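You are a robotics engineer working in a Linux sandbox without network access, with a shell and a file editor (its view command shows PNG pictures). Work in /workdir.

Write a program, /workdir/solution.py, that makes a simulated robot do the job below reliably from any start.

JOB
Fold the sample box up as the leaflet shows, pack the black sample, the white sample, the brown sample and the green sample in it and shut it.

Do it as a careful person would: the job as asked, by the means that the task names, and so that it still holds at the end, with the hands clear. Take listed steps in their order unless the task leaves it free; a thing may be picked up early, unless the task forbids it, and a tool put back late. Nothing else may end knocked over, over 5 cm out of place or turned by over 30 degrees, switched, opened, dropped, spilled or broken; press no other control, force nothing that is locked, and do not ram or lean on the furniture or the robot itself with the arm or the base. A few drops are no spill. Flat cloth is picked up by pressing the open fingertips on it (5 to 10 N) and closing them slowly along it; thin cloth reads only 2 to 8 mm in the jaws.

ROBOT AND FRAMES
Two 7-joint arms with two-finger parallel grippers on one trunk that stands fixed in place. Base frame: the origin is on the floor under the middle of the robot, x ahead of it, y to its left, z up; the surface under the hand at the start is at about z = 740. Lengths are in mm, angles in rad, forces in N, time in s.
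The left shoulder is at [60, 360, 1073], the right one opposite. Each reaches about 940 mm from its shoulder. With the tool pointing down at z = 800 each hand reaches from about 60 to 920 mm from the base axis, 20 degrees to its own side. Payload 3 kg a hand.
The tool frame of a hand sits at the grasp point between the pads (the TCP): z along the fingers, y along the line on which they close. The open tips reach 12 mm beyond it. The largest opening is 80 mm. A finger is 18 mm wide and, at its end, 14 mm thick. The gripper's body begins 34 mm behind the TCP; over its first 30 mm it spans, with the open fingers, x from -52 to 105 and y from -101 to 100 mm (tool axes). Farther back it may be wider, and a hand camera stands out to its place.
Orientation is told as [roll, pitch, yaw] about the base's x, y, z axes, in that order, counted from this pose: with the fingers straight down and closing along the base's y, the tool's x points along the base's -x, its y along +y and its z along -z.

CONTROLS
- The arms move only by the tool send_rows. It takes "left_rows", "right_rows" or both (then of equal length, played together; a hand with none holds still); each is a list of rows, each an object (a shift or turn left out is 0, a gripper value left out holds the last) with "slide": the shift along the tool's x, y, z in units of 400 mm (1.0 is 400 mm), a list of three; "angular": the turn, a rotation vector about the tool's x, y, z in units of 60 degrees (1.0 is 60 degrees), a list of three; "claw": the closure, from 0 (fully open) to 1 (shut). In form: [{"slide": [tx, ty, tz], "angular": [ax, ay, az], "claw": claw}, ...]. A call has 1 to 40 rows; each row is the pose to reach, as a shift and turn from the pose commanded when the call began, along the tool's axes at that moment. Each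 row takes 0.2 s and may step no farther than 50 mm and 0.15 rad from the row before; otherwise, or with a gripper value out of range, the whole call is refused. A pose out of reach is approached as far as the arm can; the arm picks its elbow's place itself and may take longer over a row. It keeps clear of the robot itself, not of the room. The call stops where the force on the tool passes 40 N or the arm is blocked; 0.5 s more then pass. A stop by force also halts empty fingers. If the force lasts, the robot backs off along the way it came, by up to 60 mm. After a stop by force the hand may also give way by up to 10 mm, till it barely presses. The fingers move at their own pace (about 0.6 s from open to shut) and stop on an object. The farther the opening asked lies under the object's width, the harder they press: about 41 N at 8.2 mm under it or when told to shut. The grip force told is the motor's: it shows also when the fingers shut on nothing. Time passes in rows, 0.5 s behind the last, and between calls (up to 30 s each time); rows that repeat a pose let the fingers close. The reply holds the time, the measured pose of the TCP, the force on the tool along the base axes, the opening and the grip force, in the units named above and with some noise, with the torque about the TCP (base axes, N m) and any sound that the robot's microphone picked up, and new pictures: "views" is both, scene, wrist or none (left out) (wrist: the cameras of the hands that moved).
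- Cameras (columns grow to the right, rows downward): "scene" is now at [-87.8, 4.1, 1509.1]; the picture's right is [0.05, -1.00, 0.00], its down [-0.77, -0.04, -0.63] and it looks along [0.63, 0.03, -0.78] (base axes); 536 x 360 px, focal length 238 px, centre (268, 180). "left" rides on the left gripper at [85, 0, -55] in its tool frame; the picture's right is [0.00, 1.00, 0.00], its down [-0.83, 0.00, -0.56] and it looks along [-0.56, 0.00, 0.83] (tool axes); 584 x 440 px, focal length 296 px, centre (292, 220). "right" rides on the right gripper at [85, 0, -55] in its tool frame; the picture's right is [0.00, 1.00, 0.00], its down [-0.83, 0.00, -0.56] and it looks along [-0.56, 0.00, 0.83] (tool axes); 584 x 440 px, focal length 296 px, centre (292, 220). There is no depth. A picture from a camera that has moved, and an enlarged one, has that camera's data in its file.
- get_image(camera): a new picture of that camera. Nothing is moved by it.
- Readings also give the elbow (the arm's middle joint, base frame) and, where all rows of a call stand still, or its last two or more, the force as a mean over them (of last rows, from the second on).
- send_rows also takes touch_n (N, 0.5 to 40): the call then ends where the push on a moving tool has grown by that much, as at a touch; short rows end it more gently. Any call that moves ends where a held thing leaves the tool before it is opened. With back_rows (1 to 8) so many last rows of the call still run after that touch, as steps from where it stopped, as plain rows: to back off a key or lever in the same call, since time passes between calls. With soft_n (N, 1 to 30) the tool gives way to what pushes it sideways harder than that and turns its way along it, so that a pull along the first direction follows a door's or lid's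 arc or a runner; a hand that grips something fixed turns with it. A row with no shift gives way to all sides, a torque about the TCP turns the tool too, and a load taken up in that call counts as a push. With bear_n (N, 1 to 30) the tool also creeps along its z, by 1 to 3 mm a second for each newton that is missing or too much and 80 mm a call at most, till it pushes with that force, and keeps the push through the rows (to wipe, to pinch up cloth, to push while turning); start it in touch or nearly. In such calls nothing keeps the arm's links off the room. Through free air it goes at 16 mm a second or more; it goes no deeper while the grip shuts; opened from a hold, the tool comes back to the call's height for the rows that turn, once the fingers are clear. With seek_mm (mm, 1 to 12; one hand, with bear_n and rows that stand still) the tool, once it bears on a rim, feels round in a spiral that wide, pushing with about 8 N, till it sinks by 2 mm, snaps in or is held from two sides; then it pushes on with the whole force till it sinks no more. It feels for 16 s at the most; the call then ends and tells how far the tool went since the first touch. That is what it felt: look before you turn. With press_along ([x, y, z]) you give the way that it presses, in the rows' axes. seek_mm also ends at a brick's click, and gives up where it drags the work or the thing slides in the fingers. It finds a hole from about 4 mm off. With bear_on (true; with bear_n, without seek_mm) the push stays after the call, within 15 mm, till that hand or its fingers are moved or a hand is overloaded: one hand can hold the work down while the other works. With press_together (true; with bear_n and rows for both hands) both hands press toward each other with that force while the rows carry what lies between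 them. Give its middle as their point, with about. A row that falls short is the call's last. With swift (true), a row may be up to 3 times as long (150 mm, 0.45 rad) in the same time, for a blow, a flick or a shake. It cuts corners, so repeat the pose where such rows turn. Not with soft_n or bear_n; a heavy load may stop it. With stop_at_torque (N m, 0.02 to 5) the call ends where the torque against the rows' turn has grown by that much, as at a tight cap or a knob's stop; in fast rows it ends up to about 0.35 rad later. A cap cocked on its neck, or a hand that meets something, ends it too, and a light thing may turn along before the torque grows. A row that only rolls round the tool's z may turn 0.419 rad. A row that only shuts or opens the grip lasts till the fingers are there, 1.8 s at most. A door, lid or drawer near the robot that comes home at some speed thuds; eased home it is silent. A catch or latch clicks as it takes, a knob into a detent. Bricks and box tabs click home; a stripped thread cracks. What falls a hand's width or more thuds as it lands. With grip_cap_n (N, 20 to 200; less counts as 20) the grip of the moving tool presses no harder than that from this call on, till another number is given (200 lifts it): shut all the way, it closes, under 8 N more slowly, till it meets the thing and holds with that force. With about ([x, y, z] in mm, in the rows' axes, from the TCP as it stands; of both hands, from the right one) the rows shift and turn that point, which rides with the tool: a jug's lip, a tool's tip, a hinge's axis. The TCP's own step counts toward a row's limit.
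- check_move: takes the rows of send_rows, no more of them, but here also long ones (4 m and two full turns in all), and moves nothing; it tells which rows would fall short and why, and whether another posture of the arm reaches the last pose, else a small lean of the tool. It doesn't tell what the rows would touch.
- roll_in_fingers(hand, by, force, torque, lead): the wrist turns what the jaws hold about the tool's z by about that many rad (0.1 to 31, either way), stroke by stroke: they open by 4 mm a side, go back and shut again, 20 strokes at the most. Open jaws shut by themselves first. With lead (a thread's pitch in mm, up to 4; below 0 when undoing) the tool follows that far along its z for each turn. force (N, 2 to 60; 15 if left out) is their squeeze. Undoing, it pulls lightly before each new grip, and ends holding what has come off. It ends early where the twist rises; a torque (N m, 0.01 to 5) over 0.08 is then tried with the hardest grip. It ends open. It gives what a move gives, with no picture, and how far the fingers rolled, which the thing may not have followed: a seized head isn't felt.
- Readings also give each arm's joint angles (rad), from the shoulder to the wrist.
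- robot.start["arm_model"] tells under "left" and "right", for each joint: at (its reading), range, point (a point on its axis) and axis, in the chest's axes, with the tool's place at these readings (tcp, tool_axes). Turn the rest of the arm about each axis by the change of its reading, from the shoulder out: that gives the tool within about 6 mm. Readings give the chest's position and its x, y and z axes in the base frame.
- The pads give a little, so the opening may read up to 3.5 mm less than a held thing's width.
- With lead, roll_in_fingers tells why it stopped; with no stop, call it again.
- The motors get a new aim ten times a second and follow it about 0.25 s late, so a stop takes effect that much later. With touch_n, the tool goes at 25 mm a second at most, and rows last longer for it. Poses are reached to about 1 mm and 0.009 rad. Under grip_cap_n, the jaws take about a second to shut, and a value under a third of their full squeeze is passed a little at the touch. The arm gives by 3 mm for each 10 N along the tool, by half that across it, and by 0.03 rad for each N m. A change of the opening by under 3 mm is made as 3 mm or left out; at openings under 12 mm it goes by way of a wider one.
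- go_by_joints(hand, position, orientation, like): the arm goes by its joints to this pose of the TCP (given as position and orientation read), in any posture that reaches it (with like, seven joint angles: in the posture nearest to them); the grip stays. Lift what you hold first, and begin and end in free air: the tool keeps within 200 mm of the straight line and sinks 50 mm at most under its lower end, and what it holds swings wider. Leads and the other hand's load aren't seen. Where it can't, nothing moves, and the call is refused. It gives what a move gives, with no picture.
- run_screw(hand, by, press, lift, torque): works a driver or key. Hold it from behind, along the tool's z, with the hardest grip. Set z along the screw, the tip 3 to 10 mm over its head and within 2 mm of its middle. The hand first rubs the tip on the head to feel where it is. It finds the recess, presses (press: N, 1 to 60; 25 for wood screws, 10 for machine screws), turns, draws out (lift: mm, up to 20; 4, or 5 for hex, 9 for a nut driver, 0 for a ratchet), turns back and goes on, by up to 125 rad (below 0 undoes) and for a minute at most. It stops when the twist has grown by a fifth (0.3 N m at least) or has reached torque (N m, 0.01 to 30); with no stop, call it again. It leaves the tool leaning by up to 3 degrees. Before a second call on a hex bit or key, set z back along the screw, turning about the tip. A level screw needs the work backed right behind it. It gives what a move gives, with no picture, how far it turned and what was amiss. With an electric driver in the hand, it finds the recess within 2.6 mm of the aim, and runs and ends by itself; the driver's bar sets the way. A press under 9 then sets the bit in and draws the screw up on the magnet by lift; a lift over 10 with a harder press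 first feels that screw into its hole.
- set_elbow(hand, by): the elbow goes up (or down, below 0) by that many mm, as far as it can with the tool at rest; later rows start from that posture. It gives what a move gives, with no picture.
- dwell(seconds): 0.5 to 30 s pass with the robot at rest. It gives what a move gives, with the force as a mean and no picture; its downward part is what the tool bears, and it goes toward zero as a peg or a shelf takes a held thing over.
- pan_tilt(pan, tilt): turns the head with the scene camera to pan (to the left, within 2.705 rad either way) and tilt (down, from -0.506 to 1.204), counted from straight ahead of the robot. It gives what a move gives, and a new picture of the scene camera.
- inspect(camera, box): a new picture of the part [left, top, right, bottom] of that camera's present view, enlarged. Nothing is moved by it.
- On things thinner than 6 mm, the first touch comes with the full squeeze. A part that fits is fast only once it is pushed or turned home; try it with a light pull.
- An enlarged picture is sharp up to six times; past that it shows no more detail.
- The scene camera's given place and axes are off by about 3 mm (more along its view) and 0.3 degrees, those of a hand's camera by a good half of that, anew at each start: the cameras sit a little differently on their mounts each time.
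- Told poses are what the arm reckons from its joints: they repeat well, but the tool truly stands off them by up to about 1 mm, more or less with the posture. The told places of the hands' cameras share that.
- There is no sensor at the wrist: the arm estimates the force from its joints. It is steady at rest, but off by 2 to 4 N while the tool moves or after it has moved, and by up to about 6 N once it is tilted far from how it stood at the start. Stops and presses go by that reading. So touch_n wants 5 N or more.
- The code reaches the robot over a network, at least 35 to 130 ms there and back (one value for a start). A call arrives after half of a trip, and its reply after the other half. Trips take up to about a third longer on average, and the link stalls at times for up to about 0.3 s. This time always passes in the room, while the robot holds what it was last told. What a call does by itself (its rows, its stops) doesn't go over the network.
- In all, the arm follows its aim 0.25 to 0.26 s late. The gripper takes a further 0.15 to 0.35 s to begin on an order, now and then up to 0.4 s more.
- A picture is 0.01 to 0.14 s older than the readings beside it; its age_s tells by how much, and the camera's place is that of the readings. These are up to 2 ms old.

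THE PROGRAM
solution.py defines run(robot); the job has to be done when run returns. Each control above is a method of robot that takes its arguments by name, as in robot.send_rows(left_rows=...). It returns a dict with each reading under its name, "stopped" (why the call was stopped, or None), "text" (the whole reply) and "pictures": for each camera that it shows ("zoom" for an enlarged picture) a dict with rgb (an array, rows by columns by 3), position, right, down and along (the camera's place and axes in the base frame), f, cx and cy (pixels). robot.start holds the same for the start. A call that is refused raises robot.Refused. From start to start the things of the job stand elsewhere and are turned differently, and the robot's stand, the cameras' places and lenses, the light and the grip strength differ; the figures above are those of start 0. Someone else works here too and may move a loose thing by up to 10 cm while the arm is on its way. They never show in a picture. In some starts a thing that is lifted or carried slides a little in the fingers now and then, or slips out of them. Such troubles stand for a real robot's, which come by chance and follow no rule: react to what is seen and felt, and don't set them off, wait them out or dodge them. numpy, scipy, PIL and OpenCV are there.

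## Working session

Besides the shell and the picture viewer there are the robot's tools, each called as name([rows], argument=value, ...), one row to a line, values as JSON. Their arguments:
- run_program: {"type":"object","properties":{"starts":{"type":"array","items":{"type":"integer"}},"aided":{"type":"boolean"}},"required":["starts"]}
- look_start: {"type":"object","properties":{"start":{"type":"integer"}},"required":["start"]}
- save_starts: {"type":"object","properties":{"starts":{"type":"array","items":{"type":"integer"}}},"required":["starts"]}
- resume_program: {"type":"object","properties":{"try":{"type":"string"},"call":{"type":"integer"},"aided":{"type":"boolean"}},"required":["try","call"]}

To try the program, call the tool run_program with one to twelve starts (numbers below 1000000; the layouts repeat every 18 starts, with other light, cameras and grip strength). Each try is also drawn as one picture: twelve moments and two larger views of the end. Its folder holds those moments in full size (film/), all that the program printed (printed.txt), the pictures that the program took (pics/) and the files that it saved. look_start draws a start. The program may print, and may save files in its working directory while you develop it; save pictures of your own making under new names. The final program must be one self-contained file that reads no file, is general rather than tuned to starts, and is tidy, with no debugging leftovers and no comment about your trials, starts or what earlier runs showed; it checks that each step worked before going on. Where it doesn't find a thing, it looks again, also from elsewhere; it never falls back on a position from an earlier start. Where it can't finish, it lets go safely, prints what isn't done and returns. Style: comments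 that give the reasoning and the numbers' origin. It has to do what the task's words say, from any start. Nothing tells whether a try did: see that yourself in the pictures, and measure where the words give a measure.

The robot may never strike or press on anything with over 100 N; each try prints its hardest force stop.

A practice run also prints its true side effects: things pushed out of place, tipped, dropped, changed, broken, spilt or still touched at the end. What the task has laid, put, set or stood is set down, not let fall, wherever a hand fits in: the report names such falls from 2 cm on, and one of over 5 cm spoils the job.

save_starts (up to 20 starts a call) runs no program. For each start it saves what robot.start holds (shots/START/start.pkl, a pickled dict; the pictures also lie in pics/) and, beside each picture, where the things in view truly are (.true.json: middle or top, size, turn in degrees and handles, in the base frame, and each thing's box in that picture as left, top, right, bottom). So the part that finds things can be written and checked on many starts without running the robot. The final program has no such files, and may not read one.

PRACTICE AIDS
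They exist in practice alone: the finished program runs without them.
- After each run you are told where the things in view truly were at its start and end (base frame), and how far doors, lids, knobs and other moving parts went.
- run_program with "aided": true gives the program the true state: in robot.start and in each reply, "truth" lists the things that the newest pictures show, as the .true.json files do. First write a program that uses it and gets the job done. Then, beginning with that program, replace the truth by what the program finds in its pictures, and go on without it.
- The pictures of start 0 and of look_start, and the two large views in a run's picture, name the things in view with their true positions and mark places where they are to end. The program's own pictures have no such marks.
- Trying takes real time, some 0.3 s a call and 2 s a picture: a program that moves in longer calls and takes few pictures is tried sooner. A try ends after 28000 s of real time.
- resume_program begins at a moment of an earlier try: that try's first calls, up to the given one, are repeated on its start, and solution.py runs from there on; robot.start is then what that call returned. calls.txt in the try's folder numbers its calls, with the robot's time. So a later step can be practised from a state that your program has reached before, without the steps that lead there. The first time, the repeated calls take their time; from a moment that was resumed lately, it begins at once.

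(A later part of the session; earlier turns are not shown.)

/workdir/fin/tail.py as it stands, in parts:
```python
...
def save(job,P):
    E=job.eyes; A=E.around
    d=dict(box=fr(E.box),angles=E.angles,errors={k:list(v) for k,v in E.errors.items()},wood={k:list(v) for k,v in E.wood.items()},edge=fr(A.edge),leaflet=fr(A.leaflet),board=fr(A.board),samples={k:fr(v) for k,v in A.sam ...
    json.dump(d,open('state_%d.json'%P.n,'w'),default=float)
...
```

run_program(starts=[100,101,102,103,104,105,106,107,108,109])

```text
start 100: the program ran to its end; ended at 893 s after 535 calls; force stops 0; side effects: none; picture: runs/105_start100/film.png
truly, at the start (base frame, mm): sample box middle [567.0, 161.0, 741.0], turned -87.0 degrees; sample middle [600.0, -70.0, 762.0], turned -96.0 degrees; sample box inside top [569.0, 161.0, 743.0], turned -87.0 degrees; sample middle [678.0, -82.0, 762.0], turned -103.0 degrees; sample middle [755.0, -94.0, 762.0], turned -101.0 degrees; sample middle [832.0, -106.0, 762.0], turned -94.0 degrees; sample box left side middle [561.0, 284.0, 741.0], turned to 0.0 degrees (shut 90.0, open 0.0); sample box left back ear middle [664.0, 288.0, 741.0], turned to 0.0 degrees (shut 90.0, open 0.0); sample box back wall middle [670.0, 166.0, 741.0], turned to -0.0 degrees (shut 90.0, open 0.0); sample box front wall middle [464.0, 156.0, 741.0], turned to -0.0 degrees (shut 90.0, open 0.0); sample box left front ear middle [456.0, 279.0, 741.0], turned to -0.0 degrees (shut 90.0, open 0.0); sample box wall top middle [439.0, 155.0, 741.0], turned to -0.0 degrees (shut 90.0, open 0.0); sample box inner wall middle [415.0, 154.0, 741.0], turned to 0.0 degrees (shut 90.0, open 0.0); sample box right side middle [573.0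, 38.0, 741.0], turned to 0.0 degrees (shut 90.0, open 0.0); sample box left lid wing middle [766.0, 284.0, 741.0], turned to 0.0 degrees (shut 90.0, open 0.0); sample box lid middle [768.0, 170.0, 741.0], turned to 0.0 degrees (shut 90.0, open 0.0)
truly, at the end (base frame, mm): sample box middle [461.0, 149.0, 741.0], turned -92.0 degrees; sample middle [442.0, 192.0, 753.0], turned -92.0 degrees; sample box inside top [462.0, 149.0, 743.0], turned -92.0 degrees; sample middle [438.0, 109.0, 753.0], turned -93.0 degrees; sample middle [510.0, 190.0, 753.0], turned -93.0 degrees; sample middle [832.0, -106.0, 762.0], turned -93.0 degrees; sample box left side middle [465.0, 251.0, 763.0], turned to 89.5 degrees (shut 90.0, open 0.0); sample box left front ear middle [385.0, 227.0, 763.0], turned to 89.5 degrees (shut 90.0, open 0.0); sample box left back ear middle [543.0, 223.0, 763.0], turned to 88.7 degrees (shut 90.0, open 0.0); box leaflet middle [801.0, 545.0, 873.0], turned -78.0 degrees; sample box wall top middle [382.0, 152.0, 785.0], turned to 80.0 degrees (shut 90.0, open 0.0); sample box inner wall middle [386.0, 152.0, 765.0], turned to 98.9 degrees (shut 90.0, open 0.0); sample box front wall middle [379.0, 153.0, 763.0], turned to 89.4 degrees (shut 90.0, open 0.0); sample box left lid wing middle [669.0, 247.0, 755.0], turned to 56.9 degrees (shut 90.0, open 0.0)
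truly, parts that move: sample box left side turns from 90 (shut) to 0 (open) degrees: 0 at the start, 0 to 142.4 on the way, 89.5 at the end; sample box left back ear turns from 90 (shut) to 0 (open) degrees: 0 at the start, -18.2 to 151.1 on the way, 88.7 at the end; sample box back wall turns from 90 (shut) to 0 (open) degrees: -0 at the start, -0.9 to -0 on the way, 0 at the end; sample box front wall turns from 90 (shut) to 0 (open) degrees: -0 at the start, -0 to 90.7 on the way, 89.4 at the end; sample box left front ear turns from 90 (shut) to 0 (open) degrees: -0 at the start, -18.2 to 144.2 on the way, 89.5 at the end; sample box wall top turns from 90 (shut) to 0 (open) degrees: -0 at the start, -0 to 98.6 on the way, 80 at the end; sample box inner wall turns from 90 (shut) to 0 (open) degrees: 0 at the start, 0 to 110.2 on the way, 98.9 at the end; sample box right side turns from 90 (shut) to 0 (open) degrees: 0 at the start, 0 to 142 on the way, 88.6 at the end
Trouble with the green sample: a hand cannot reach its place
Trouble with the green sample: a hand cannot reach its place
Trouble with the green sample: a hand cannot reach its place
Trouble with the green sample: a hand cannot reach its place
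Trouble with the green sample: a hand cannot reach its place
Stopped: the green sample failed five times.  Not done: green sample, lid.

start 101: the program ran to its end; ended at 818 s after 463 calls; force stops 0; side effects: none; picture: runs/105_start101/film.png
truly, at the start (base frame, mm): sample box middle [594.0, 144.0, 741.0], turned -67.0 degrees; sample middle [674.0, -75.0, 762.0], turned 98.0 degrees; sample box inside top [596.0, 144.0, 743.0], turned -67.0 degrees; sample middle [596.0, -82.0, 762.0], turned 91.0 degrees; sample middle [518.0, -89.0, 762.0], turned 93.0 degrees; sample middle [440.0, -95.0, 762.0], turned 100.0 degrees; sample box left back ear middle [640.0, 297.0, 741.0], turned to 0.0 degrees (shut 90.0, open 0.0); sample box left side middle [546.0, 257.0, 741.0], turned to 0.0 degrees (shut 90.0, open 0.0); sample box left lid wing middle [737.0, 328.0, 741.0], turned to 0.0 degrees (shut 90.0, open 0.0); sample box left front ear middle [449.0, 215.0, 741.0], turned to -0.0 degrees (shut 90.0, open 0.0); sample box back wall middle [689.0, 184.0, 741.0], turned to -0.0 degrees (shut 90.0, open 0.0); sample box lid middle [779.0, 223.0, 741.0], turned to 0.0 degrees (shut 90.0, open 0.0); sample board middle [557.0, -85.0, 746.0], turned 95.0 degrees; sample box front wall middle [499.0, 103.0, 741.0], turned to -0.0 degrees (shut 90.0, open 0.0); sample box wall top middle [476.0, 93.0, 741.0], turned to -0.0 degrees (shut 90.0, open 0.0); sample box right front ear middle [546.0, -11.0, 741.0], turned to -0.0 degrees (shut 90.0, open 0.0)
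truly, at the end (base frame, mm): sample box inside top [450.0, 159.0, 743.0], turned -89.0 degrees; sample box left side middle [447.0, 260.0, 763.0], turned to 90.0 degrees (shut 90.0, open 0.0); sample box left lid wing middle [450.0, 256.0, 765.0], turned to 87.5 degrees (shut 90.0, open 0.0); sample box left back ear middle [526.0, 236.0, 763.0], turned to 90.0 degrees (shut 90.0, open 0.0); sample box wall top middle [370.0, 158.0, 785.0], turned to 80.5 degrees (shut 90.0, open 0.0); sample box lid middle [453.0, 159.0, 782.0], turned to 91.3 degrees (shut 90.0, open 0.0); sample box inner wall middle [374.0, 158.0, 765.0], turned to 98.4 degrees (shut 90.0, open 0.0); sample box lid flap middle [381.0, 158.0, 763.0], turned to 100.8 degrees (shut 90.0, open 0.0); sample box front wall middle [367.0, 158.0, 763.0], turned to 89.4 degrees (shut 90.0, open 0.0)
truly, parts that move: sample box left back ear turns from 90 (shut) to 0 (open) degrees: 0 at the start, -21.9 to 149.3 on the way, 90 at the end; sample box left side turns from 90 (shut) to 0 (open) degrees: 0 at the start, 0 to 143.8 on the way, 90 at the end; sample box left lid wing turns from 90 (shut) to 0 (open) degrees: 0 at the start, 0 to 103.1 on the way, 87.5 at the end; sample box left front ear turns from 90 (shut) to 0 (open) degrees: -0 at the start, -22 to 151.7 on the way, 89.6 at the end; sample box back wall turns from 90 (shut) to 0 (open) degrees: -0 at the start, -1 to 90.6 on the way, 90.6 at the end; sample box lid turns from 90 (shut) to 0 (open) degrees: 0 at the start, 0 to 91.3 on the way, 91.3 at the end; sample box front wall turns from 90 (shut) to 0 (open) degrees: -0 at the start, -0 to 90.8 on the way, 89.4 at the end; sample box wall top turns from 90 (shut) to 0 (open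) degrees: -0 at the start, -0 to 98.4 on the way, 80.5 at the end

start 102: the program ran to its end; ended at 930 s after 537 calls; force stops 2, the hardest at 40 N; side effects: none; picture: runs/105_start102/film.png
truly, at the start (base frame, mm): sample box middle [401.0, -12.0, 741.0], turned -84.0 degrees; sample middle [394.0, -269.0, 762.0], turned -78.0 degrees; sample box inside top [403.0, -11.0, 743.0], turned -84.0 degrees; sample middle [471.0, -257.0, 762.0], turned -85.0 degrees; sample middle [548.0, -245.0, 762.0], turned -83.0 degrees; sample middle [625.0, -233.0, 762.0], turned -76.0 degrees; sample box lid middle [601.0, 8.0, 741.0], turned to 0.0 degrees (shut 90.0, open 0.0); sample box back wall middle [504.0, -1.0, 741.0], turned to -0.0 degrees (shut 90.0, open 0.0); sample box left lid wing middle [593.0, 121.0, 741.0], turned to 0.0 degrees (shut 90.0, open 0.0); sample box left back ear middle [491.0, 121.0, 741.0], turned to 0.0 degrees (shut 90.0, open 0.0); sample box lid flap middle [694.0, 18.0, 741.0], turned to 0.0 degrees (shut 90.0, open 0.0); sample box right lid wing middle [615.0, -104.0, 741.0], turned to 0.0 degrees (shut 90.0, open 0.0); sample box right back ear middle [515.0, -124.0, 741.0], turned to 0.0 degrees (shut 90.0, open 0.0); sample box left side middle [389.0, 111.0, 741.0], turned to 0.0 degrees (shut 90.0, open 0.0); sample box right side middle [413.0, -134.0, 741.0], turned to 0.0 degrees (shut 90.0, open 0.0); sample box front wall middle [298.0, -22.0, 741.0], turned to -0.0 degrees (shut 90.0, open 0.0)
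truly, at the end (base frame, mm): sample box inside top [396.0, -66.0, 743.0], turned -80.0 degrees; sample board middle [510.0, -251.0, 746.0], turned -81.0 degrees; box leaflet middle [750.0, 383.0, 873.0], turned -95.0 degrees; drop cloth middle [779.0, -539.0, 765.0], its own corners [[858.0, -636.0, 747.0], [811.0, -542.0, 741.0], [860.0, -462.0, 780.0], [696.0, -536.0, 743.0]], 16% lying open; sample box right side middle [412.0, -166.0, 763.0], turned to 89.3 degrees (shut 90.0, open 0.0); sample box right lid wing middle [414.0, -162.0, 765.0], turned to 87.4 degrees (shut 90.0, open 0.0)
truly, parts that move: sample box lid turns from 90 (shut) to 0 (open) degrees: 0 at the start, 0 to 92 on the way, 92 at the end; sample box back wall turns from 90 (shut) to 0 (open) degrees: -0 at the start, -0.9 to 90.6 on the way, 90.6 at the end; sample box left lid wing turns from 90 (shut) to 0 (open) degrees: 0 at the start, 0 to 102 on the way, 87.5 at the end; sample box left back ear turns from 90 (shut) to 0 (open) degrees: 0 at the start, -19.6 to 155 on the way, 90.1 at the end; sample box lid flap turns from 90 (shut) to 0 (open) degrees: 0 at the start, 0 to 172 on the way, 103.3 at the end; sample box right lid wing turns from 90 (shut) to 0 (open) degrees: 0 at the start, 0 to 101.2 on the way, 87.4 at the end; sample box right back ear turns from 90 (shut) to 0 (open) degrees: 0 at the start, -23.2 to 151.3 on the way, 90.1 at the end; sample box left side turns from 90 (shut) to 0 (open) degrees: 0 at the start, 0 to 142.9 on the way, 89.9 at the end
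Trouble with the right side: a hand cannot reach its place
Trouble with the white sample: stopped in row 12 (right hand): the force on the tool passed its limit at 40 N (the readings are from after the stop); the commanded pose is now the measured one

start 103: the program ran to its end; ended at 800 s after 477 calls; force stops 0; side effects: none; picture: runs/105_start103/film.png
truly, at the start (base frame, mm): sample box middle [498.0, 56.0, 741.0], turned -88.0 degrees; sample middle [594.0, -215.0, 762.0], turned 83.0 degrees; sample box inside top [500.0, 56.0, 743.0], turned -88.0 degrees; sample middle [517.0, -201.0, 762.0], turned 76.0 degrees; sample middle [441.0, -187.0, 762.0], turned 78.0 degrees; sample middle [364.0, -173.0, 762.0], turned 85.0 degrees; sample box left lid wing middle [697.0, 178.0, 741.0], turned to 0.0 degrees (shut 90.0, open 0.0); sample box left back ear middle [595.0, 183.0, 741.0], turned to 0.0 degrees (shut 90.0, open 0.0); sample box lid middle [699.0, 65.0, 741.0], turned to 0.0 degrees (shut 90.0, open 0.0); sample box back wall middle [601.0, 61.0, 741.0], turned to -0.0 degrees (shut 90.0, open 0.0); sample box lid flap middle [793.0, 69.0, 741.0], turned to 0.0 degrees (shut 90.0, open 0.0); sample box left side middle [493.0, 179.0, 741.0], turned to 0.0 degrees (shut 90.0, open 0.0); sample box right lid wing middle [707.0, -48.0, 741.0], turned to 0.0 degrees (shut 90.0, open 0.0); sample box right back ear middle [606.0, -62.0, 741.0], turned to 0.0 degrees (shut 90.0, open 0.0); sample board middle [479.0, -194.0, 746.0], turned 80.0 degrees; sample box right side middle [503.0, -67.0, 741.0], turned to 0.0 degrees (shut 90.0, open 0.0)
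truly, at the end (base frame, mm): sample box inside top [452.0, 5.0, 743.0], turned -97.0 degrees; box leaflet middle [757.0, 466.0, 873.0], turned -100.0 degrees; sample board middle [481.0, -194.0, 746.0], turned 80.0 degrees
truly, parts that move: sample box left lid wing turns from 90 (shut) to 0 (open) degrees: 0 at the start, 0 to 99.2 on the way, 87.5 at the end; sample box left back ear turns from 90 (shut) to 0 (open) degrees: 0 at the start, -17.5 to 152.1 on the way, 90 at the end; sample box lid turns from 90 (shut) to 0 (open) degrees: 0 at the start, 0 to 92.2 on the way, 92.2 at the end; sample box back wall turns from 90 (shut) to 0 (open) degrees: -0 at the start, -1 to 90.6 on the way, 90.5 at the end; sample box lid flap turns from 90 (shut) to 0 (open) degrees: 0 at the start, 0 to 166.9 on the way, 100.1 at the end; sample box left side turns from 90 (shut) to 0 (open) degrees: 0 at the start, 0 to 142.2 on the way, 90 at the end; sample box right lid wing turns from 90 (shut) to 0 (open) degrees: 0 at the start, 0 to 102.1 on the way, 86.5 at the end; sample box right back ear turns from 90 (shut) to 0 (open) degrees: 0 at the start, -17.4 to 147.6 on the way, 90.1 at the end

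start 104: the program ran to its end; ended at 919 s after 520 calls; force stops 0; side effects: none; picture: runs/105_start104/film.png
truly, at the start (base frame, mm): sample box middle [504.0, 33.0, 741.0], turned -96.0 degrees; sample middle [448.0, -221.0, 762.0], turned -91.0 degrees; sample box inside top [505.0, 33.0, 743.0], turned -96.0 degrees; sample middle [526.0, -227.0, 762.0], turned -98.0 degrees; sample middle [604.0, -233.0, 762.0], turned -96.0 degrees; sample middle [681.0, -239.0, 762.0], turned -89.0 degrees; sample box back wall middle [606.0, 23.0, 741.0], turned to -0.0 degrees (shut 90.0, open 0.0); sample board middle [565.0, -230.0, 746.0], turned -94.0 degrees; sample box lid middle [704.0, 13.0, 741.0], turned to 0.0 degrees (shut 90.0, open 0.0); sample box left back ear middle [618.0, 145.0, 741.0], turned to 0.0 degrees (shut 90.0, open 0.0); sample box right back ear middle [593.0, -99.0, 741.0], turned to 0.0 degrees (shut 90.0, open 0.0); sample box left lid wing middle [718.0, 126.0, 741.0], turned to 0.0 degrees (shut 90.0, open 0.0); sample box right lid wing middle [695.0, -100.0, 741.0], turned to 0.0 degrees (shut 90.0, open 0.0); sample box left side middle [516.0, 156.0, 741.0], turned to 0.0 degrees (shut 90.0, open 0.0); sample box right side middle [491.0, -89.0, 741.0], turned to 0.0 degrees (shut 90.0, open 0.0); sample box lid flap middle [797.0, 4.0, 741.0], turned to 0.0 degrees (shut 90.0, open 0.0)
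truly, at the end (base frame, mm): sample box middle [442.0, 16.0, 741.0], turned -80.0 degrees; sample box inside top [444.0, 16.0, 743.0], turned -80.0 degrees; sample board middle [565.0, -230.0, 746.0], turned -94.0 degrees
truly, parts that move: sample box back wall turns from 90 (shut) to 0 (open) degrees: -0 at the start, -0.9 to 90.6 on the way, 90.6 at the end; sample box lid turns from 90 (shut) to 0 (open) degrees: 0 at the start, 0 to 92.1 on the way, 92.1 at the end; sample box left back ear turns from 90 (shut) to 0 (open) degrees: 0 at the start, -22.1 to 145.6 on the way, 90.1 at the end; sample box right back ear turns from 90 (shut) to 0 (open) degrees: 0 at the start, -16.3 to 149 on the way, 90 at the end; sample box left lid wing turns from 90 (shut) to 0 (open) degrees: 0 at the start, 0 to 101.2 on the way, 87.4 at the end; sample box right lid wing turns from 90 (shut) to 0 (open) degrees: 0 at the start, 0 to 102.2 on the way, 86.5 at the end; sample box left side turns from 90 (shut) to 0 (open) degrees: 0 at the start, 0 to 143.9 on the way, 89.5 at the end; sample box right side turns from 90 (shut) to 0 (open) degrees: 0 at the start, 0 to 141.7 on the way, 88.7 at the end
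Trouble with the left ears: a hand cannot reach its place

start 105: the program ran to its end; ended at 793 s after 442 calls; force stops 0; side effects: none; picture: runs/105_start105/film.png
truly, at the start (base frame, mm): sample box middle [459.0, 91.0, 741.0], turned -112.0 degrees; sample middle [587.0, -217.0, 762.0], turned 87.0 degrees; sample box inside top [460.0, 90.0, 743.0], turned -112.0 degrees; sample middle [510.0, -209.0, 762.0], turned 80.0 degrees; sample middle [432.0, -200.0, 762.0], turned 82.0 degrees; sample middle [354.0, -192.0, 762.0], turned 89.0 degrees; sample box back wall middle [555.0, 53.0, 741.0], turned to -0.0 degrees (shut 90.0, open 0.0); sample board middle [471.0, -205.0, 746.0], turned 84.0 degrees; sample box right side middle [414.0, -24.0, 741.0], turned to 0.0 degrees (shut 90.0, open 0.0); sample box right back ear middle [509.0, -61.0, 741.0], turned to 0.0 degrees (shut 90.0, open 0.0); sample box front wall middle [363.0, 129.0, 741.0], turned to -0.0 degrees (shut 90.0, open 0.0); sample box left side middle [504.0, 205.0, 741.0], turned to 0.0 degrees (shut 90.0, open 0.0); sample box left back ear middle [599.0, 168.0, 741.0], turned to 0.0 degrees (shut 90.0, open 0.0); sample box lid middle [646.0, 17.0, 741.0], turned to 0.0 degrees (shut 90.0, open 0.0); sample box wall top middle [340.0, 138.0, 741.0], turned to -0.0 degrees (shut 90.0, open 0.0); sample box right front ear middle [316.0, 15.0, 741.0], turned to -0.0 degrees (shut 90.0, open 0.0)
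truly, at the end (base frame, mm): sample box inside top [453.0, 19.0, 743.0], turned -80.0 degrees; box leaflet middle [752.0, 468.0, 873.0], turned -74.0 degrees; sample board middle [471.0, -204.0, 746.0], turned 84.0 degrees
truly, parts that move: sample box back wall turns from 90 (shut) to 0 (open) degrees: -0 at the start, -1 to 90.6 on the way, 90.6 at the end; sample box right side turns from 90 (shut) to 0 (open) degrees: 0 at the start, 0 to 143 on the way, 88.6 at the end; sample box right back ear turns from 90 (shut) to 0 (open) degrees: 0 at the start, -19.7 to 154.3 on the way, 90.6 at the end; sample box front wall turns from 90 (shut) to 0 (open) degrees: -0 at the start, -0 to 90.6 on the way, 89.4 at the end; sample box left side turns from 90 (shut) to 0 (open) degrees: 0 at the start, 0 to 144.2 on the way, 89.3 at the end; sample box left back ear turns from 90 (shut) to 0 (open) degrees: 0 at the start, -22.9 to 147.4 on the way, 90 at the end; sample box lid turns from 90 (shut) to 0 (open) degrees: 0 at the start, 0 to 91.9 on the way, 91.9 at the end; sample box wall top turns from 90 (shut) to 0 (open) degrees: -0 at the start, -0 to 98.3 on the way, 79.7 at the end

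start 106: the program ran to its end; ended at 840 s after 454 calls; force stops 0; side effects: none; picture: runs/105_start106/film.png
truly, at the start (base frame, mm): sample box middle [426.0, 20.0, 741.0], turned -92.0 degrees; sample middle [435.0, -222.0, 762.0], turned -98.0 degrees; sample box inside top [428.0, 20.0, 743.0], turned -92.0 degrees; sample middle [512.0, -236.0, 762.0], turned -105.0 degrees; sample middle [589.0, -250.0, 762.0], turned -103.0 degrees; sample middle [665.0, -265.0, 762.0], turned -96.0 degrees; sample box back wall middle [529.0, 17.0, 741.0], turned to -0.0 degrees (shut 90.0, open 0.0); sample box lid middle [627.0, 14.0, 741.0], turned to 0.0 degrees (shut 90.0, open 0.0); sample board middle [550.0, -243.0, 746.0], turned -101.0 degrees; sample box left lid wing middle [634.0, 127.0, 741.0], turned to 0.0 degrees (shut 90.0, open 0.0); sample box left back ear middle [532.0, 140.0, 741.0], turned to 0.0 degrees (shut 90.0, open 0.0); sample box right lid wing middle [626.0, -100.0, 741.0], turned to 0.0 degrees (shut 90.0, open 0.0); sample box lid flap middle [721.0, 11.0, 741.0], turned to 0.0 degrees (shut 90.0, open 0.0); sample box right back ear middle [525.0, -106.0, 741.0], turned to 0.0 degrees (shut 90.0, open 0.0); sample box left side middle [430.0, 143.0, 741.0], turned to 0.0 degrees (shut 90.0, open 0.0); sample box right side middle [422.0, -103.0, 741.0], turned to 0.0 degrees (shut 90.0, open 0.0)
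truly, at the end (base frame, mm): sample box inside top [401.0, 27.0, 743.0], turned -94.0 degrees; box leaflet middle [741.0, 409.0, 873.0], turned -82.0 degrees; sample board middle [551.0, -243.0, 746.0], turned -101.0 degrees; drop cloth middle [779.0, -539.0, 765.0], its own corners [[858.0, -636.0, 747.0], [811.0, -542.0, 741.0], [860.0, -462.0, 780.0], [696.0, -536.0, 743.0]], 16% lying open
truly, parts that move: sample box back wall turns from 90 (shut) to 0 (open) degrees: -0 at the start, -0.9 to 90.6 on the way, 90.6 at the end; sample box lid turns from 90 (shut) to 0 (open) degrees: 0 at the start, 0 to 91.8 on the way, 91.8 at the end; sample box left lid wing turns from 90 (shut) to 0 (open) degrees: 0 at the start, -0.1 to 102.1 on the way, 87.4 at the end; sample box left back ear turns from 90 (shut) to 0 (open) degrees: 0 at the start, -22.3 to 154.5 on the way, 90.1 at the end; sample box right lid wing turns from 90 (shut) to 0 (open) degrees: 0 at the start, 0 to 101.7 on the way, 86.5 at the end; sample box lid flap turns from 90 (shut) to 0 (open) degrees: 0 at the start, 0 to 170.1 on the way, 102.2 at the end; sample box right back ear turns from 90 (shut) to 0 (open) degrees: 0 at the start, -21.3 to 145.3 on the way, 90.1 at the end; sample box left side turns from 90 (shut) to 0 (open) degrees: 0 at the start, 0 to 143.9 on the way, 89.3 at the end

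start 107: the program ran to its end; ended at 799 s after 465 calls; force stops 0; side effects: none; picture: runs/105_start107/film.png
truly, at the start (base frame, mm): sample box middle [443.0, 110.0, 741.0], turned -98.0 degrees; sample middle [751.0, -164.0, 762.0], turned 78.0 degrees; sample box inside top [445.0, 109.0, 743.0], turned -98.0 degrees; sample middle [676.0, -145.0, 762.0], turned 71.0 degrees; sample middle [600.0, -125.0, 762.0], turned 73.0 degrees; sample middle [525.0, -105.0, 762.0], turned 80.0 degrees; sample box back wall middle [545.0, 94.0, 741.0], turned to -0.0 degrees (shut 90.0, open 0.0); sample box left back ear middle [563.0, 216.0, 741.0], turned to 0.0 degrees (shut 90.0, open 0.0); sample box left side middle [461.0, 231.0, 741.0], turned to 0.0 degrees (shut 90.0, open 0.0); sample box lid middle [642.0, 80.0, 741.0], turned to 0.0 degrees (shut 90.0, open 0.0); sample box left lid wing middle [662.0, 192.0, 741.0], turned to 0.0 degrees (shut 90.0, open 0.0); sample box right back ear middle [527.0, -27.0, 741.0], turned to 0.0 degrees (shut 90.0, open 0.0); sample box right side middle [425.0, -12.0, 741.0], turned to 0.0 degrees (shut 90.0, open 0.0); sample box front wall middle [341.0, 125.0, 741.0], turned to -0.0 degrees (shut 90.0, open 0.0); sample box left front ear middle [357.0, 247.0, 741.0], turned to 0.0 degrees (shut 90.0, open 0.0); sample box right lid wing middle [628.0, -33.0, 741.0], turned to 0.0 degrees (shut 90.0, open 0.0)
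truly, at the end (base frame, mm): sample box inside top [508.0, 74.0, 743.0], turned -102.0 degrees; box leaflet middle [723.0, 500.0, 873.0], turned -87.0 degrees; sample box left side middle [526.0, 174.0, 763.0], turned to 90.0 degrees (shut 90.0, open 0.0); sample box left lid wing middle [528.0, 170.0, 765.0], turned to 87.5 degrees (shut 90.0, open 0.0)
truly, parts that move: sample box back wall turns from 90 (shut) to 0 (open) degrees: -0 at the start, -1 to 90.6 on the way, 90.6 at the end; sample box left back ear turns from 90 (shut) to 0 (open) degrees: 0 at the start, -19.6 to 152.7 on the way, 90 at the end; sample box left side turns from 90 (shut) to 0 (open) degrees: 0 at the start, 0 to 143 on the way, 90 at the end; sample box lid turns from 90 (shut) to 0 (open) degrees: 0 at the start, 0 to 92 on the way, 92 at the end; sample box left lid wing turns from 90 (shut) to 0 (open) degrees: 0 at the start, 0 to 101.2 on the way, 87.5 at the end; sample box right back ear turns from 90 (shut) to 0 (open) degrees: 0 at the start, -20.9 to 157.1 on the way, 90.1 at the end; sample box right side turns from 90 (shut) to 0 (open) degrees: 0 at the start, 0 to 143.4 on the way, 88.7 at the end; sample box front wall turns from 90 (shut) to 0 (open) degrees: -0 at the start, -0 to 90.9 on the way, 89.4 at the end

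start 108: the program ran to its end; ended at 905 s after 517 calls; force stops 0; side effects: none; picture: runs/105_start108/film.png
truly, at the start (base frame, mm): sample box middle [507.0, 114.0, 741.0], turned 32.0 degrees; sample middle [674.0, -132.0, 762.0], turned 96.0 degrees; sample box inside top [506.0, 116.0, 743.0], turned 32.0 degrees; sample middle [596.0, -136.0, 762.0], turned 89.0 degrees; sample middle [518.0, -140.0, 762.0], turned 91.0 degrees; sample middle [440.0, -144.0, 762.0], turned 98.0 degrees; sample box right side middle [611.0, 179.0, 741.0], turned to 0.0 degrees (shut 90.0, open 0.0); sample box right back ear middle [557.0, 266.0, 741.0], turned to 0.0 degrees (shut 90.0, open 0.0); sample box right front ear middle [667.0, 90.0, 741.0], turned to -0.0 degrees (shut 90.0, open 0.0); sample box back wall middle [452.0, 202.0, 741.0], turned to -0.0 degrees (shut 90.0, open 0.0); sample box right lid wing middle [495.0, 348.0, 741.0], turned to 0.0 degrees (shut 90.0, open 0.0); sample box front wall middle [561.0, 27.0, 741.0], turned to -0.0 degrees (shut 90.0, open 0.0); sample box lid middle [400.0, 285.0, 741.0], turned to -0.0 degrees (shut 90.0, open 0.0); sample box wall top middle [574.0, 6.0, 741.0], turned to -0.0 degrees (shut 90.0, open 0.0); sample box inner wall middle [587.0, -15.0, 741.0], turned to -0.0 degrees (shut 90.0, open 0.0); box leaflet middle [833.0, 432.0, 873.0], turned -99.0 degrees
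truly, at the end (base frame, mm): sample box inside top [448.0, 32.0, 743.0], turned -89.0 degrees
truly, parts that move: sample box right side turns from 90 (shut) to 0 (open) degrees: 0 at the start, 0 to 140.4 on the way, 88.6 at the end; sample box right back ear turns from 90 (shut) to 0 (open) degrees: 0 at the start, -12.6 to 150.8 on the way, 90.1 at the end; sample box right front ear turns from 90 (shut) to 0 (open) degrees: -0 at the start, -12.6 to 153 on the way, 89.5 at the end; sample box back wall turns from 90 (shut) to 0 (open) degrees: -0 at the start, -1 to 90.6 on the way, 90.6 at the end; sample box right lid wing turns from 90 (shut) to 0 (open) degrees: 0 at the start, 0 to 98 on the way, 86.5 at the end; sample box front wall turns from 90 (shut) to 0 (open) degrees: -0 at the start, -0 to 91.4 on the way, 89.4 at the end; sample box lid turns from 90 (shut) to 0 (open) degrees: -0 at the start, -0 to 91.8 on the way, 91.8 at the end; sample box wall top turns from 90 (shut) to 0 (open) degrees: -0 at the start, -0 to 98.6 on the way, 79.4 at the end
Trouble with the front wall: a hand cannot reach its place

start 109: the program ran to its end; ended at 775 s after 434 calls; force stops 0; side effects: none; picture: runs/105_start109/film.png
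truly, at the start (base frame, mm): sample box middle [475.0, 21.0, 741.0], turned -78.0 degrees; sample middle [615.0, -318.0, 762.0], turned 73.0 degrees; sample box inside top [477.0, 21.0, 743.0], turned -78.0 degrees; sample middle [541.0, -292.0, 762.0], turned 66.0 degrees; sample middle [468.0, -265.0, 762.0], turned 68.0 degrees; sample middle [395.0, -239.0, 762.0], turned 75.0 degrees; sample box back wall middle [576.0, 43.0, 741.0], turned to -0.0 degrees (shut 90.0, open 0.0); sample board middle [505.0, -279.0, 746.0], turned 70.0 degrees; sample box left side middle [449.0, 142.0, 741.0], turned to 0.0 degrees (shut 90.0, open 0.0); sample box front wall middle [374.0, 0.0, 741.0], turned to -0.0 degrees (shut 90.0, open 0.0); sample box left back ear middle [550.0, 163.0, 741.0], turned to 0.0 degrees (shut 90.0, open 0.0); sample box wall top middle [350.0, -6.0, 741.0], turned to -0.0 degrees (shut 90.0, open 0.0); sample box right side middle [501.0, -99.0, 741.0], turned to 0.0 degrees (shut 90.0, open 0.0); sample box left front ear middle [346.0, 119.0, 741.0], turned to -0.0 degrees (shut 90.0, open 0.0); sample box inner wall middle [326.0, -11.0, 741.0], turned to 0.0 degrees (shut 90.0, open 0.0); sample box right back ear middle [601.0, -78.0, 741.0], turned to 0.0 degrees (shut 90.0, open 0.0)
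truly, at the end (base frame, mm): sample box middle [461.0, -19.0, 741.0], turned -102.0 degrees; sample box inside top [462.0, -19.0, 743.0], turned -102.0 degrees; sample board middle [505.0, -279.0, 746.0], turned 70.0 degrees; box leaflet middle [765.0, 418.0, 873.0], turned -90.0 degrees
truly, parts that move: sample box back wall turns from 90 (shut) to 0 (open) degrees: -0 at the start, -0.9 to 90.6 on the way, 90.6 at the end; sample box left side turns from 90 (shut) to 0 (open) degrees: 0 at the start, 0 to 144.7 on the way, 89.4 at the end; sample box front wall turns from 90 (shut) to 0 (open) degrees: -0 at the start, -0 to 90.9 on the way, 89.4 at the end; sample box left back ear turns from 90 (shut) to 0 (open) degrees: 0 at the start, -24.4 to 147.2 on the way, 90 at the end; sample box wall top turns from 90 (shut) to 0 (open) degrees: -0 at the start, -0 to 98.7 on the way, 80.1 at the end; sample box right side turns from 90 (shut) to 0 (open) degrees: 0 at the start, 0 to 143.3 on the way, 88.7 at the end; sample box left front ear turns from 90 (shut) to 0 (open) degrees: -0 at the start, -24.5 to 154.1 on the way, 89.5 at the end; sample box inner wall turns from 90 (shut) to 0 (open) degrees: 0 at the start, 0 to 108.4 on the way, 98.8 at the end
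```

```bash
cd /workdir/runs; ls 105_start100 105_start100/film; tail -42 105_start100/calls.txt | tr '\n' ';' | sed 's/ s / /g'; echo; cat > /workdir/fin/ends.py <<'E'
import sys,glob
from PIL import Image, ImageDraw
ds=sorted(glob.glob('/workdir/runs/%s_start*'%sys.argv[1]))
W,H=400,300
out=Image.new('RGB',(W*4,H*((len(ds)+3)//4)))
for i,d in enumerate(ds):
    im=Image.open(d+'/film.png').convert('RGB').crop((150,650,590,980)).resize((W,H),Image.LANCZOS)
    ImageDraw.Draw(im).text((4,4),d.split('_')[-1],fill=(255,255,0))
    out.paste(im,(i%4*W,i//4*H))
out.save('/workdir/pics/ends.png')
E
python3 /workdir/fin/ends.py 105
```

```text
105_start100:
calls.txt
film
film.png
pics
printed.txt
solution.py

105_start100/film:
00_0s.png
01_34s.png
02_67s.png
03_109s.png
04_161s.png
05_206s.png
06_288s.png
07_367s.png
08_526s.png
09_721s.png
10_799s.png
11_893s.png
494 822.3 send_rows;495 824.0 send_rows;496 825.0 send_rows;497 828.1 send_rows;498 829.6 send_rows;499 831.2 send_rows;500 836.3 send_rows;501 836.4 inspect;502 836.5 inspect;503 836.6 inspect;504 836.8 inspect;505 841.5 send_rows;506 841.6 get_image;507 842.8 send_rows;508 842.9 get_image;509 844.6 send_rows;510 846.6 send_rows;511 848.4 send_rows;512 850.4 send_rows;513 851.5 send_rows;514 852.7 send_rows;515 855.8 send_rows;516 857.2 send_rows;517 858.8 send_rows;518 863.8 send_rows;519 867.4 go_by_joints;520 867.5 inspect;521 867.6 inspect;522 867.8 inspect;523 867.9 inspect;524 872.4 send_rows;525 872.5 get_image;526 874.4 send_rows;527 876.4 send_rows;528 878.5 send_rows;529 879.6 send_rows;530 880.9 send_rows;531 881.9 send_rows;532 885.0 send_rows;533 886.5 send_rows;534 888.1 send_rows;535 893.1 send_rows;
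```

View /workdir/pics/ends.png

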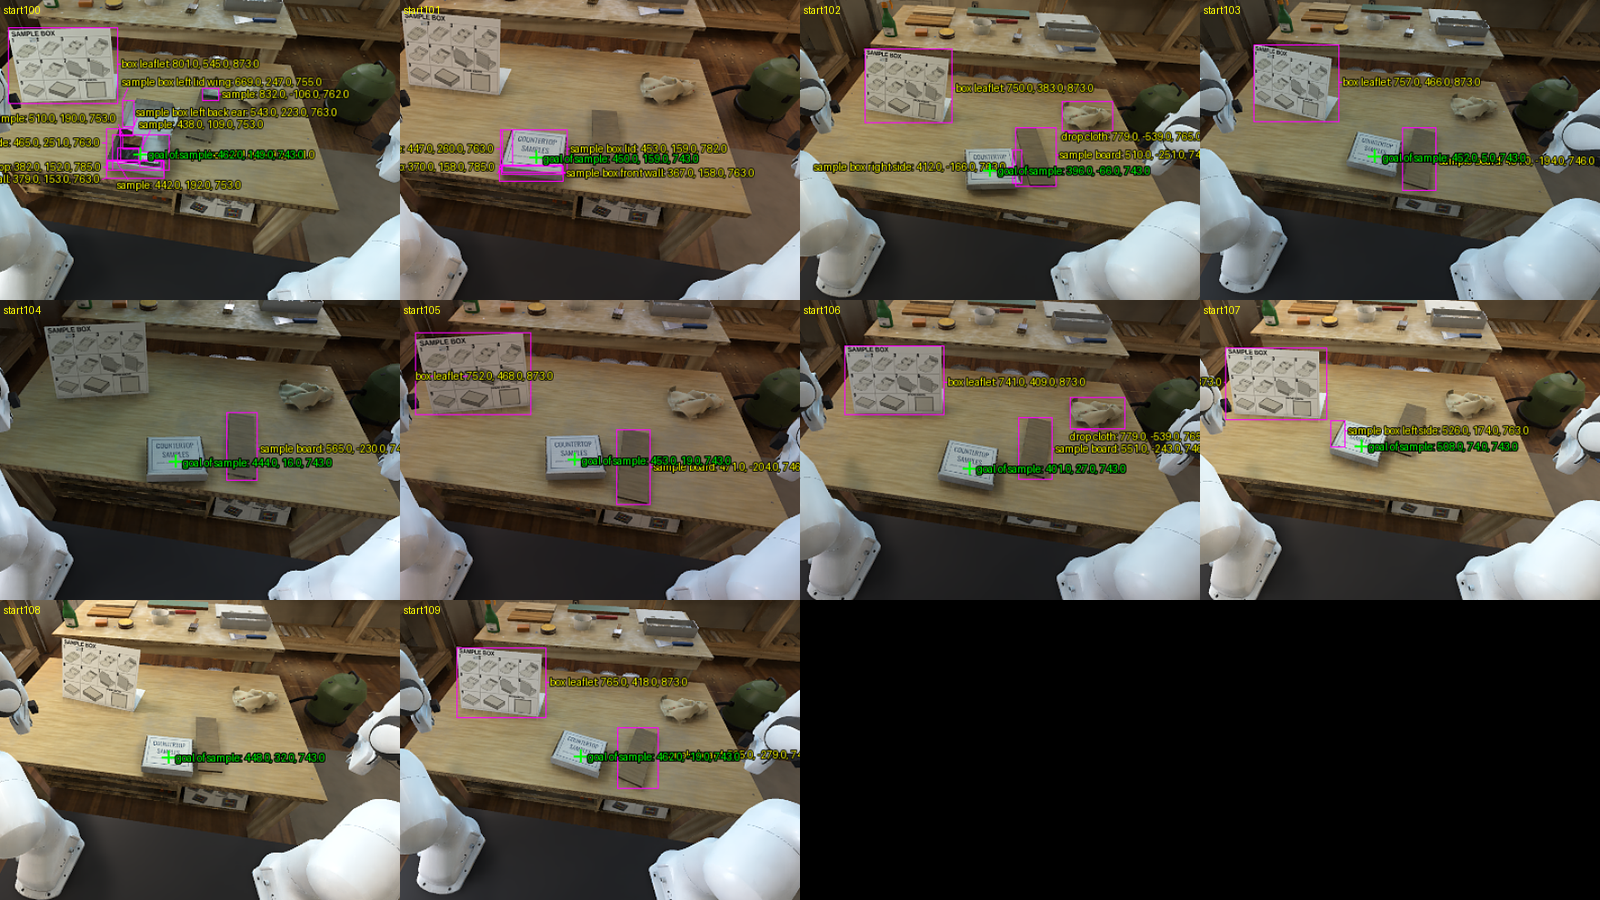

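```bash
cd /workdir/runs; awk '$1>=385 && $1<=470' 105_start102/calls.txt | tr '\n' ';' | sed 's/ s / /g; s/send_rows/s/g; s/inspect/i/g; s/get_image/g/g'; echo; ls 105_start102/pics | grep png | tail -45 | tr '\n' ' '; ls 105_start102/film; cd ../fin; sed -n 135,262p f6_job.py
```

```text
385 689.3 s;386 693.8 dwell;387 696.6 s;388 697.6 s;389 697.6 i;390 697.7 g;391 699.3 s;392 700.7 s;393 707.0 s;394 708.0 go_by_joints;395 708.1 i;396 708.2 i;397 708.3 i;398 710.2 check_move;399 710.3 check_move;400 713.7 s;401 713.7 i;402 713.8 g;403 715.0 s;404 716.7 s;405 718.7 s;406 721.5 s;407 723.2 s;408 724.4 s;409 728.2 s;410 729.4 go_by_joints;411 729.5 i;412 729.6 check_move;413 729.7 check_move;414 732.8 s;415 732.9 g;416 734.7 s;417 736.8 s;418 738.9 s;419 740.1 s;420 742.8 s;421 742.8 i;422 742.9 g;423 745.0 s;424 747.5 s;425 749.2 s;426 751.4 s;427 755.3 s;428 756.3 go_by_joints;429 756.3 i;430 756.4 i;431 756.6 i;432 756.8 check_move;433 756.8 check_move;434 759.2 s;435 759.3 g;436 761.7 s;437 763.8 s;438 765.9 s;439 767.2 s;440 769.5 s;441 769.6 i;442 769.7 g;443 771.7 s;444 774.0 s;445 775.2 s;446 777.0 s;447 780.0 s;448 781.0 s;449 782.6 s;450 784.6 s;451 788.0 s;452 788.0 i;453 788.1 i;454 788.2 i;455 788.4 check_move;456 788.5 check_move;457 791.6 s;458 791.7 g;459 793.3 s;460 795.5 s;461 797.0 s;462 798.2 s;463 800.6 s;464 800.6 i;465 800.7 g;466 802.7 s;467 805.3 s;468 807.2 s;469 808.6 s;470 812.5 s;
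410_right.png 434_zoom.png 435_left.png 441_zoom.png 442_zoom.png 443_zoom.png 447_zoom.png 448_left.png 457_zoom.png 461_right.png 467_zoom.png 468_right.png 476_zoom.png 477_zoom.png 478_zoom.png 482_right.png 488_zoom.png 489_right.png 500_zoom.png 501_zoom.png 502_zoom.png 506_right.png 512_zoom.png 513_right.png 519_zoom.png 520_zoom.png 521_zoom.png 525_right.png 531_zoom.png 532_right.png 540_zoom.png 541_zoom.png 542_zoom.png 546_right.png 552_zoom.png 553_right.png 560_zoom.png 561_zoom.png 564_zoom.png 565_left.png 566_right.png 580_zoom.png 581_left.png 584_zoom.png 585_left.png 00_0s.png
01_42s.png
02_64s.png
03_107s.png
04_156s.png
05_202s.png
06_287s.png
07_362s.png
08_530s.png
09_745s.png
10_827s.png
11_930s.png
class Job:
    # Parked hands leave the table in view of the head, and the elbows stand out so that the
    # wrists can pass each other.  The posture is the same for both (mirrored) arms.
    PARK = {side: own_side_pose(side, 400, 560, 190, 60) for side in SIDES}
    POSTURE = (-2.46, 0.63, 1.85, 2.67, -0.83, 0.87, -0.98)

    def __init__(self, robot):
        self.robot, self.arms = robot, Arms(robot)
        self.eyes = Eyes(robot, self.arms)
        self.finished = set()
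        self.elbows = {}
        self.busy_with = None

    # ----------------------------------------------------------------- moving about the box

    def go(self, side, poses, **options):
        return self.go_both({side: poses}, **options)

    def go_both(self, ways, **options):
        return self.arms.move({side: [self.eyes.box.pose(pose) for pose in way]
                               for side, way in ways.items()}, **options)

    def go_freely(self, side, poses, step=5, newtons=12, **options):
        if self.go(side, poses, step=step, touch_n=newtons, **options):
            raise Trouble(f"the {NAME[side]} hand met something on its way")

    def where(self, side):
        return self.eyes.box.to_own(self.arms.pose(side).point)

    def lag(self, side):
        return self.arms.lag(side) @ self.eyes.box.axes

    def way_out(self, side, pose):
        """From the parking place to a pose.  The hand swings round its arm's base, which keeps it
        off the robot's body, and then goes outward; it swings farther first if that takes it past
        the leaflet with more room."""
        base, park = shoulder(side), self.PARK[side]
        radius, start = polar(park.point - base)
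        yaws = hand_yaw(side, park.axes), hand_yaw(side, pose.axes)
        ways = []
        for extra in (0, 8, 16, 24):
            end = polar(pose.point - base)[1] + side * extra
            way = [Pose(vec(*base[:2] + radius * ray(start + share * (end - start)),
                            park.point[2] + share / 2 * (pose.point[2] - park.point[2])),
                        pointing_down(np.interp(share, (0, 1), yaws)), pose.gap)
                   for share in (1 / 3, 2 / 3, 1)]
            leg = [hand_spheres(pose._replace(point=point - TABLE * UP))
                   for point in np.linspace(way[-1].point, pose.point, 12)]
            room = self.eyes.around.gap(np.vstack(leg), np.zeros((1, 3)))[0]
            ways.append((min(room, AMPLE) - extra / 8, way + [pose]))
        return max(ways, key=lambda one: one[0])[1]

    def ways_out(self, poses):
        """The ways of one hand or both.  The one that has to reach farther goes ahead, unless the
        hands then come closer on the way than they are at its end."""
        ways = {side: self.way_out(side, pose) for side, pose in poses.items()}
        if len(ways) == 1:
            return ways
        enough = min(hands_apart(*poses.values()) - 2, AMPLE)

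        def room(plan):
            rows = cut_up(self.PARK, plan, 30, 0.2)
            return min(enough, *map(hands_apart, rows[LEFT], rows[RIGHT]))

        order = sorted(ways, key=lambda side: polar(poses[side].point - shoulder(side))[0])
        return max((in_step({**ways, late: [self.PARK[late]] * wait + ways[late]})
                    for wait in (1, 2, 4) for late in order), key=room)

    def lift(self, side, height=HOVER):
        point, axes, _ = self.arms.aim[side]
        if point[2] < TABLE + height - 5:
            self.arms.move({side: [Pose(vec(*point[:2], TABLE + height), axes)]}, step=20)

    def park(self):
        self.arms.ease_off()
        try:
            self.withdraw(SIDES)
        except Trouble:
            # One arm may be in the other's way: whichever can leave goes first.
            for side in SIDES * 2:
                with contextlib.suppress(Trouble):
                    self.withdraw([side])
            for side in filter(self.is_out, SIDES):
                self.unwind(side)

    def is_out(self, side):
        return np.linalg.norm(self.arms.aim[side].point - self.PARK[side].point) > 20

    def unwind(self, side):
        """An arm with a joint at its end gets away by its joints alone.  On such a way the hand
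        may sink by 50, so it first rises as far as it can."""
        with contextlib.suppress(Trouble):
            self.lift(side, 280)
        if self.arms.pose(side).point[2] < TABLE + 115:
            raise Trouble(f"the {NAME[side]} arm is stuck")
        self.take_posture(side)

    def withdraw(self, sides):
        out = list(filter(self.is_out, sides))
        for side in out:
            self.lift(side)
        if out:
            ways = self.ways_out({side: self.arms.aim[side] for side in out})
            self.arms.move({side: way[-2::-1] + [self.PARK[side]] for side, way in ways.items()})
        # The elbows wander with every round trip.
        for side in out:
            if np.linalg.norm(self.arms.reading(side, "elbow") - self.elbows[side]) > 35:
                self.take_posture(side)

    def take_posture(self, side):
        """The robot finds no way to this posture from some poses, so others are tried too."""
        for other in ((400, 560, 190, 60), (450, 480, 300, 30), (380, 420, 330, 80), None):
            try:
                self.arms.by_joints(side, self.PARK[side].point, 60 * side, self.POSTURE)
                break
            except self.robot.Refused:
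                if not other:
                    raise
                self.arms.move({side: [own_side_pose(side, *other)]})
        self.elbows[side] = self.arms.reading(side, "elbow")

    def come(self, poses):
        """Bring the parked hands above these poses, and see that the box is still there."""
        box = self.eyes.box
        above = {side: box.pose(raised(pose)) for side, pose in poses.items()}
        self.arms.move(self.ways_out(above))
        self.eyes.look(hands=poses)
        if self.eyes.box.distance(box) > 10:
```

```bash
cd /workdir/runs/105_start102/pics; python3 -c "
from PIL import Image
fs=['482_right','489_right','506_right','513_right']
o=Image.new('RGB',(584*2,440*2))
for i,f in enumerate(fs): o.paste(Image.open(f+'.png').convert('RGB'),(i%2*584,i//2*440))
o.save('/workdir/pics/a.png')"
```

```text
(no output)
```

View /workdir/pics/a.png

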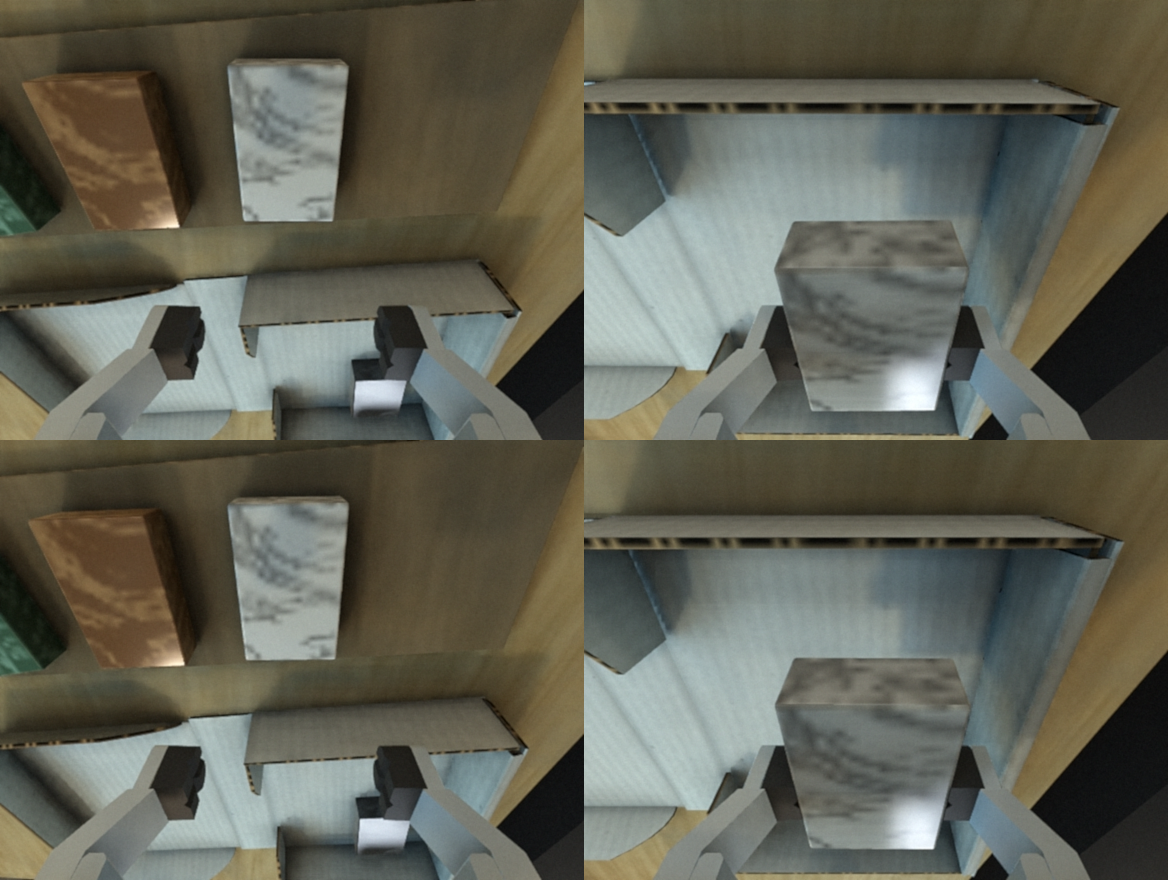

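```bash
cd /workdir; cat > solution.py <<'E'
def run(robot):
    print(robot.start["stopped"])
    print([l for l in robot.start["text"].splitlines() if l.startswith(("right_","heard","t:")) and "joint" not in l])
E
```

```text
(no output)
```

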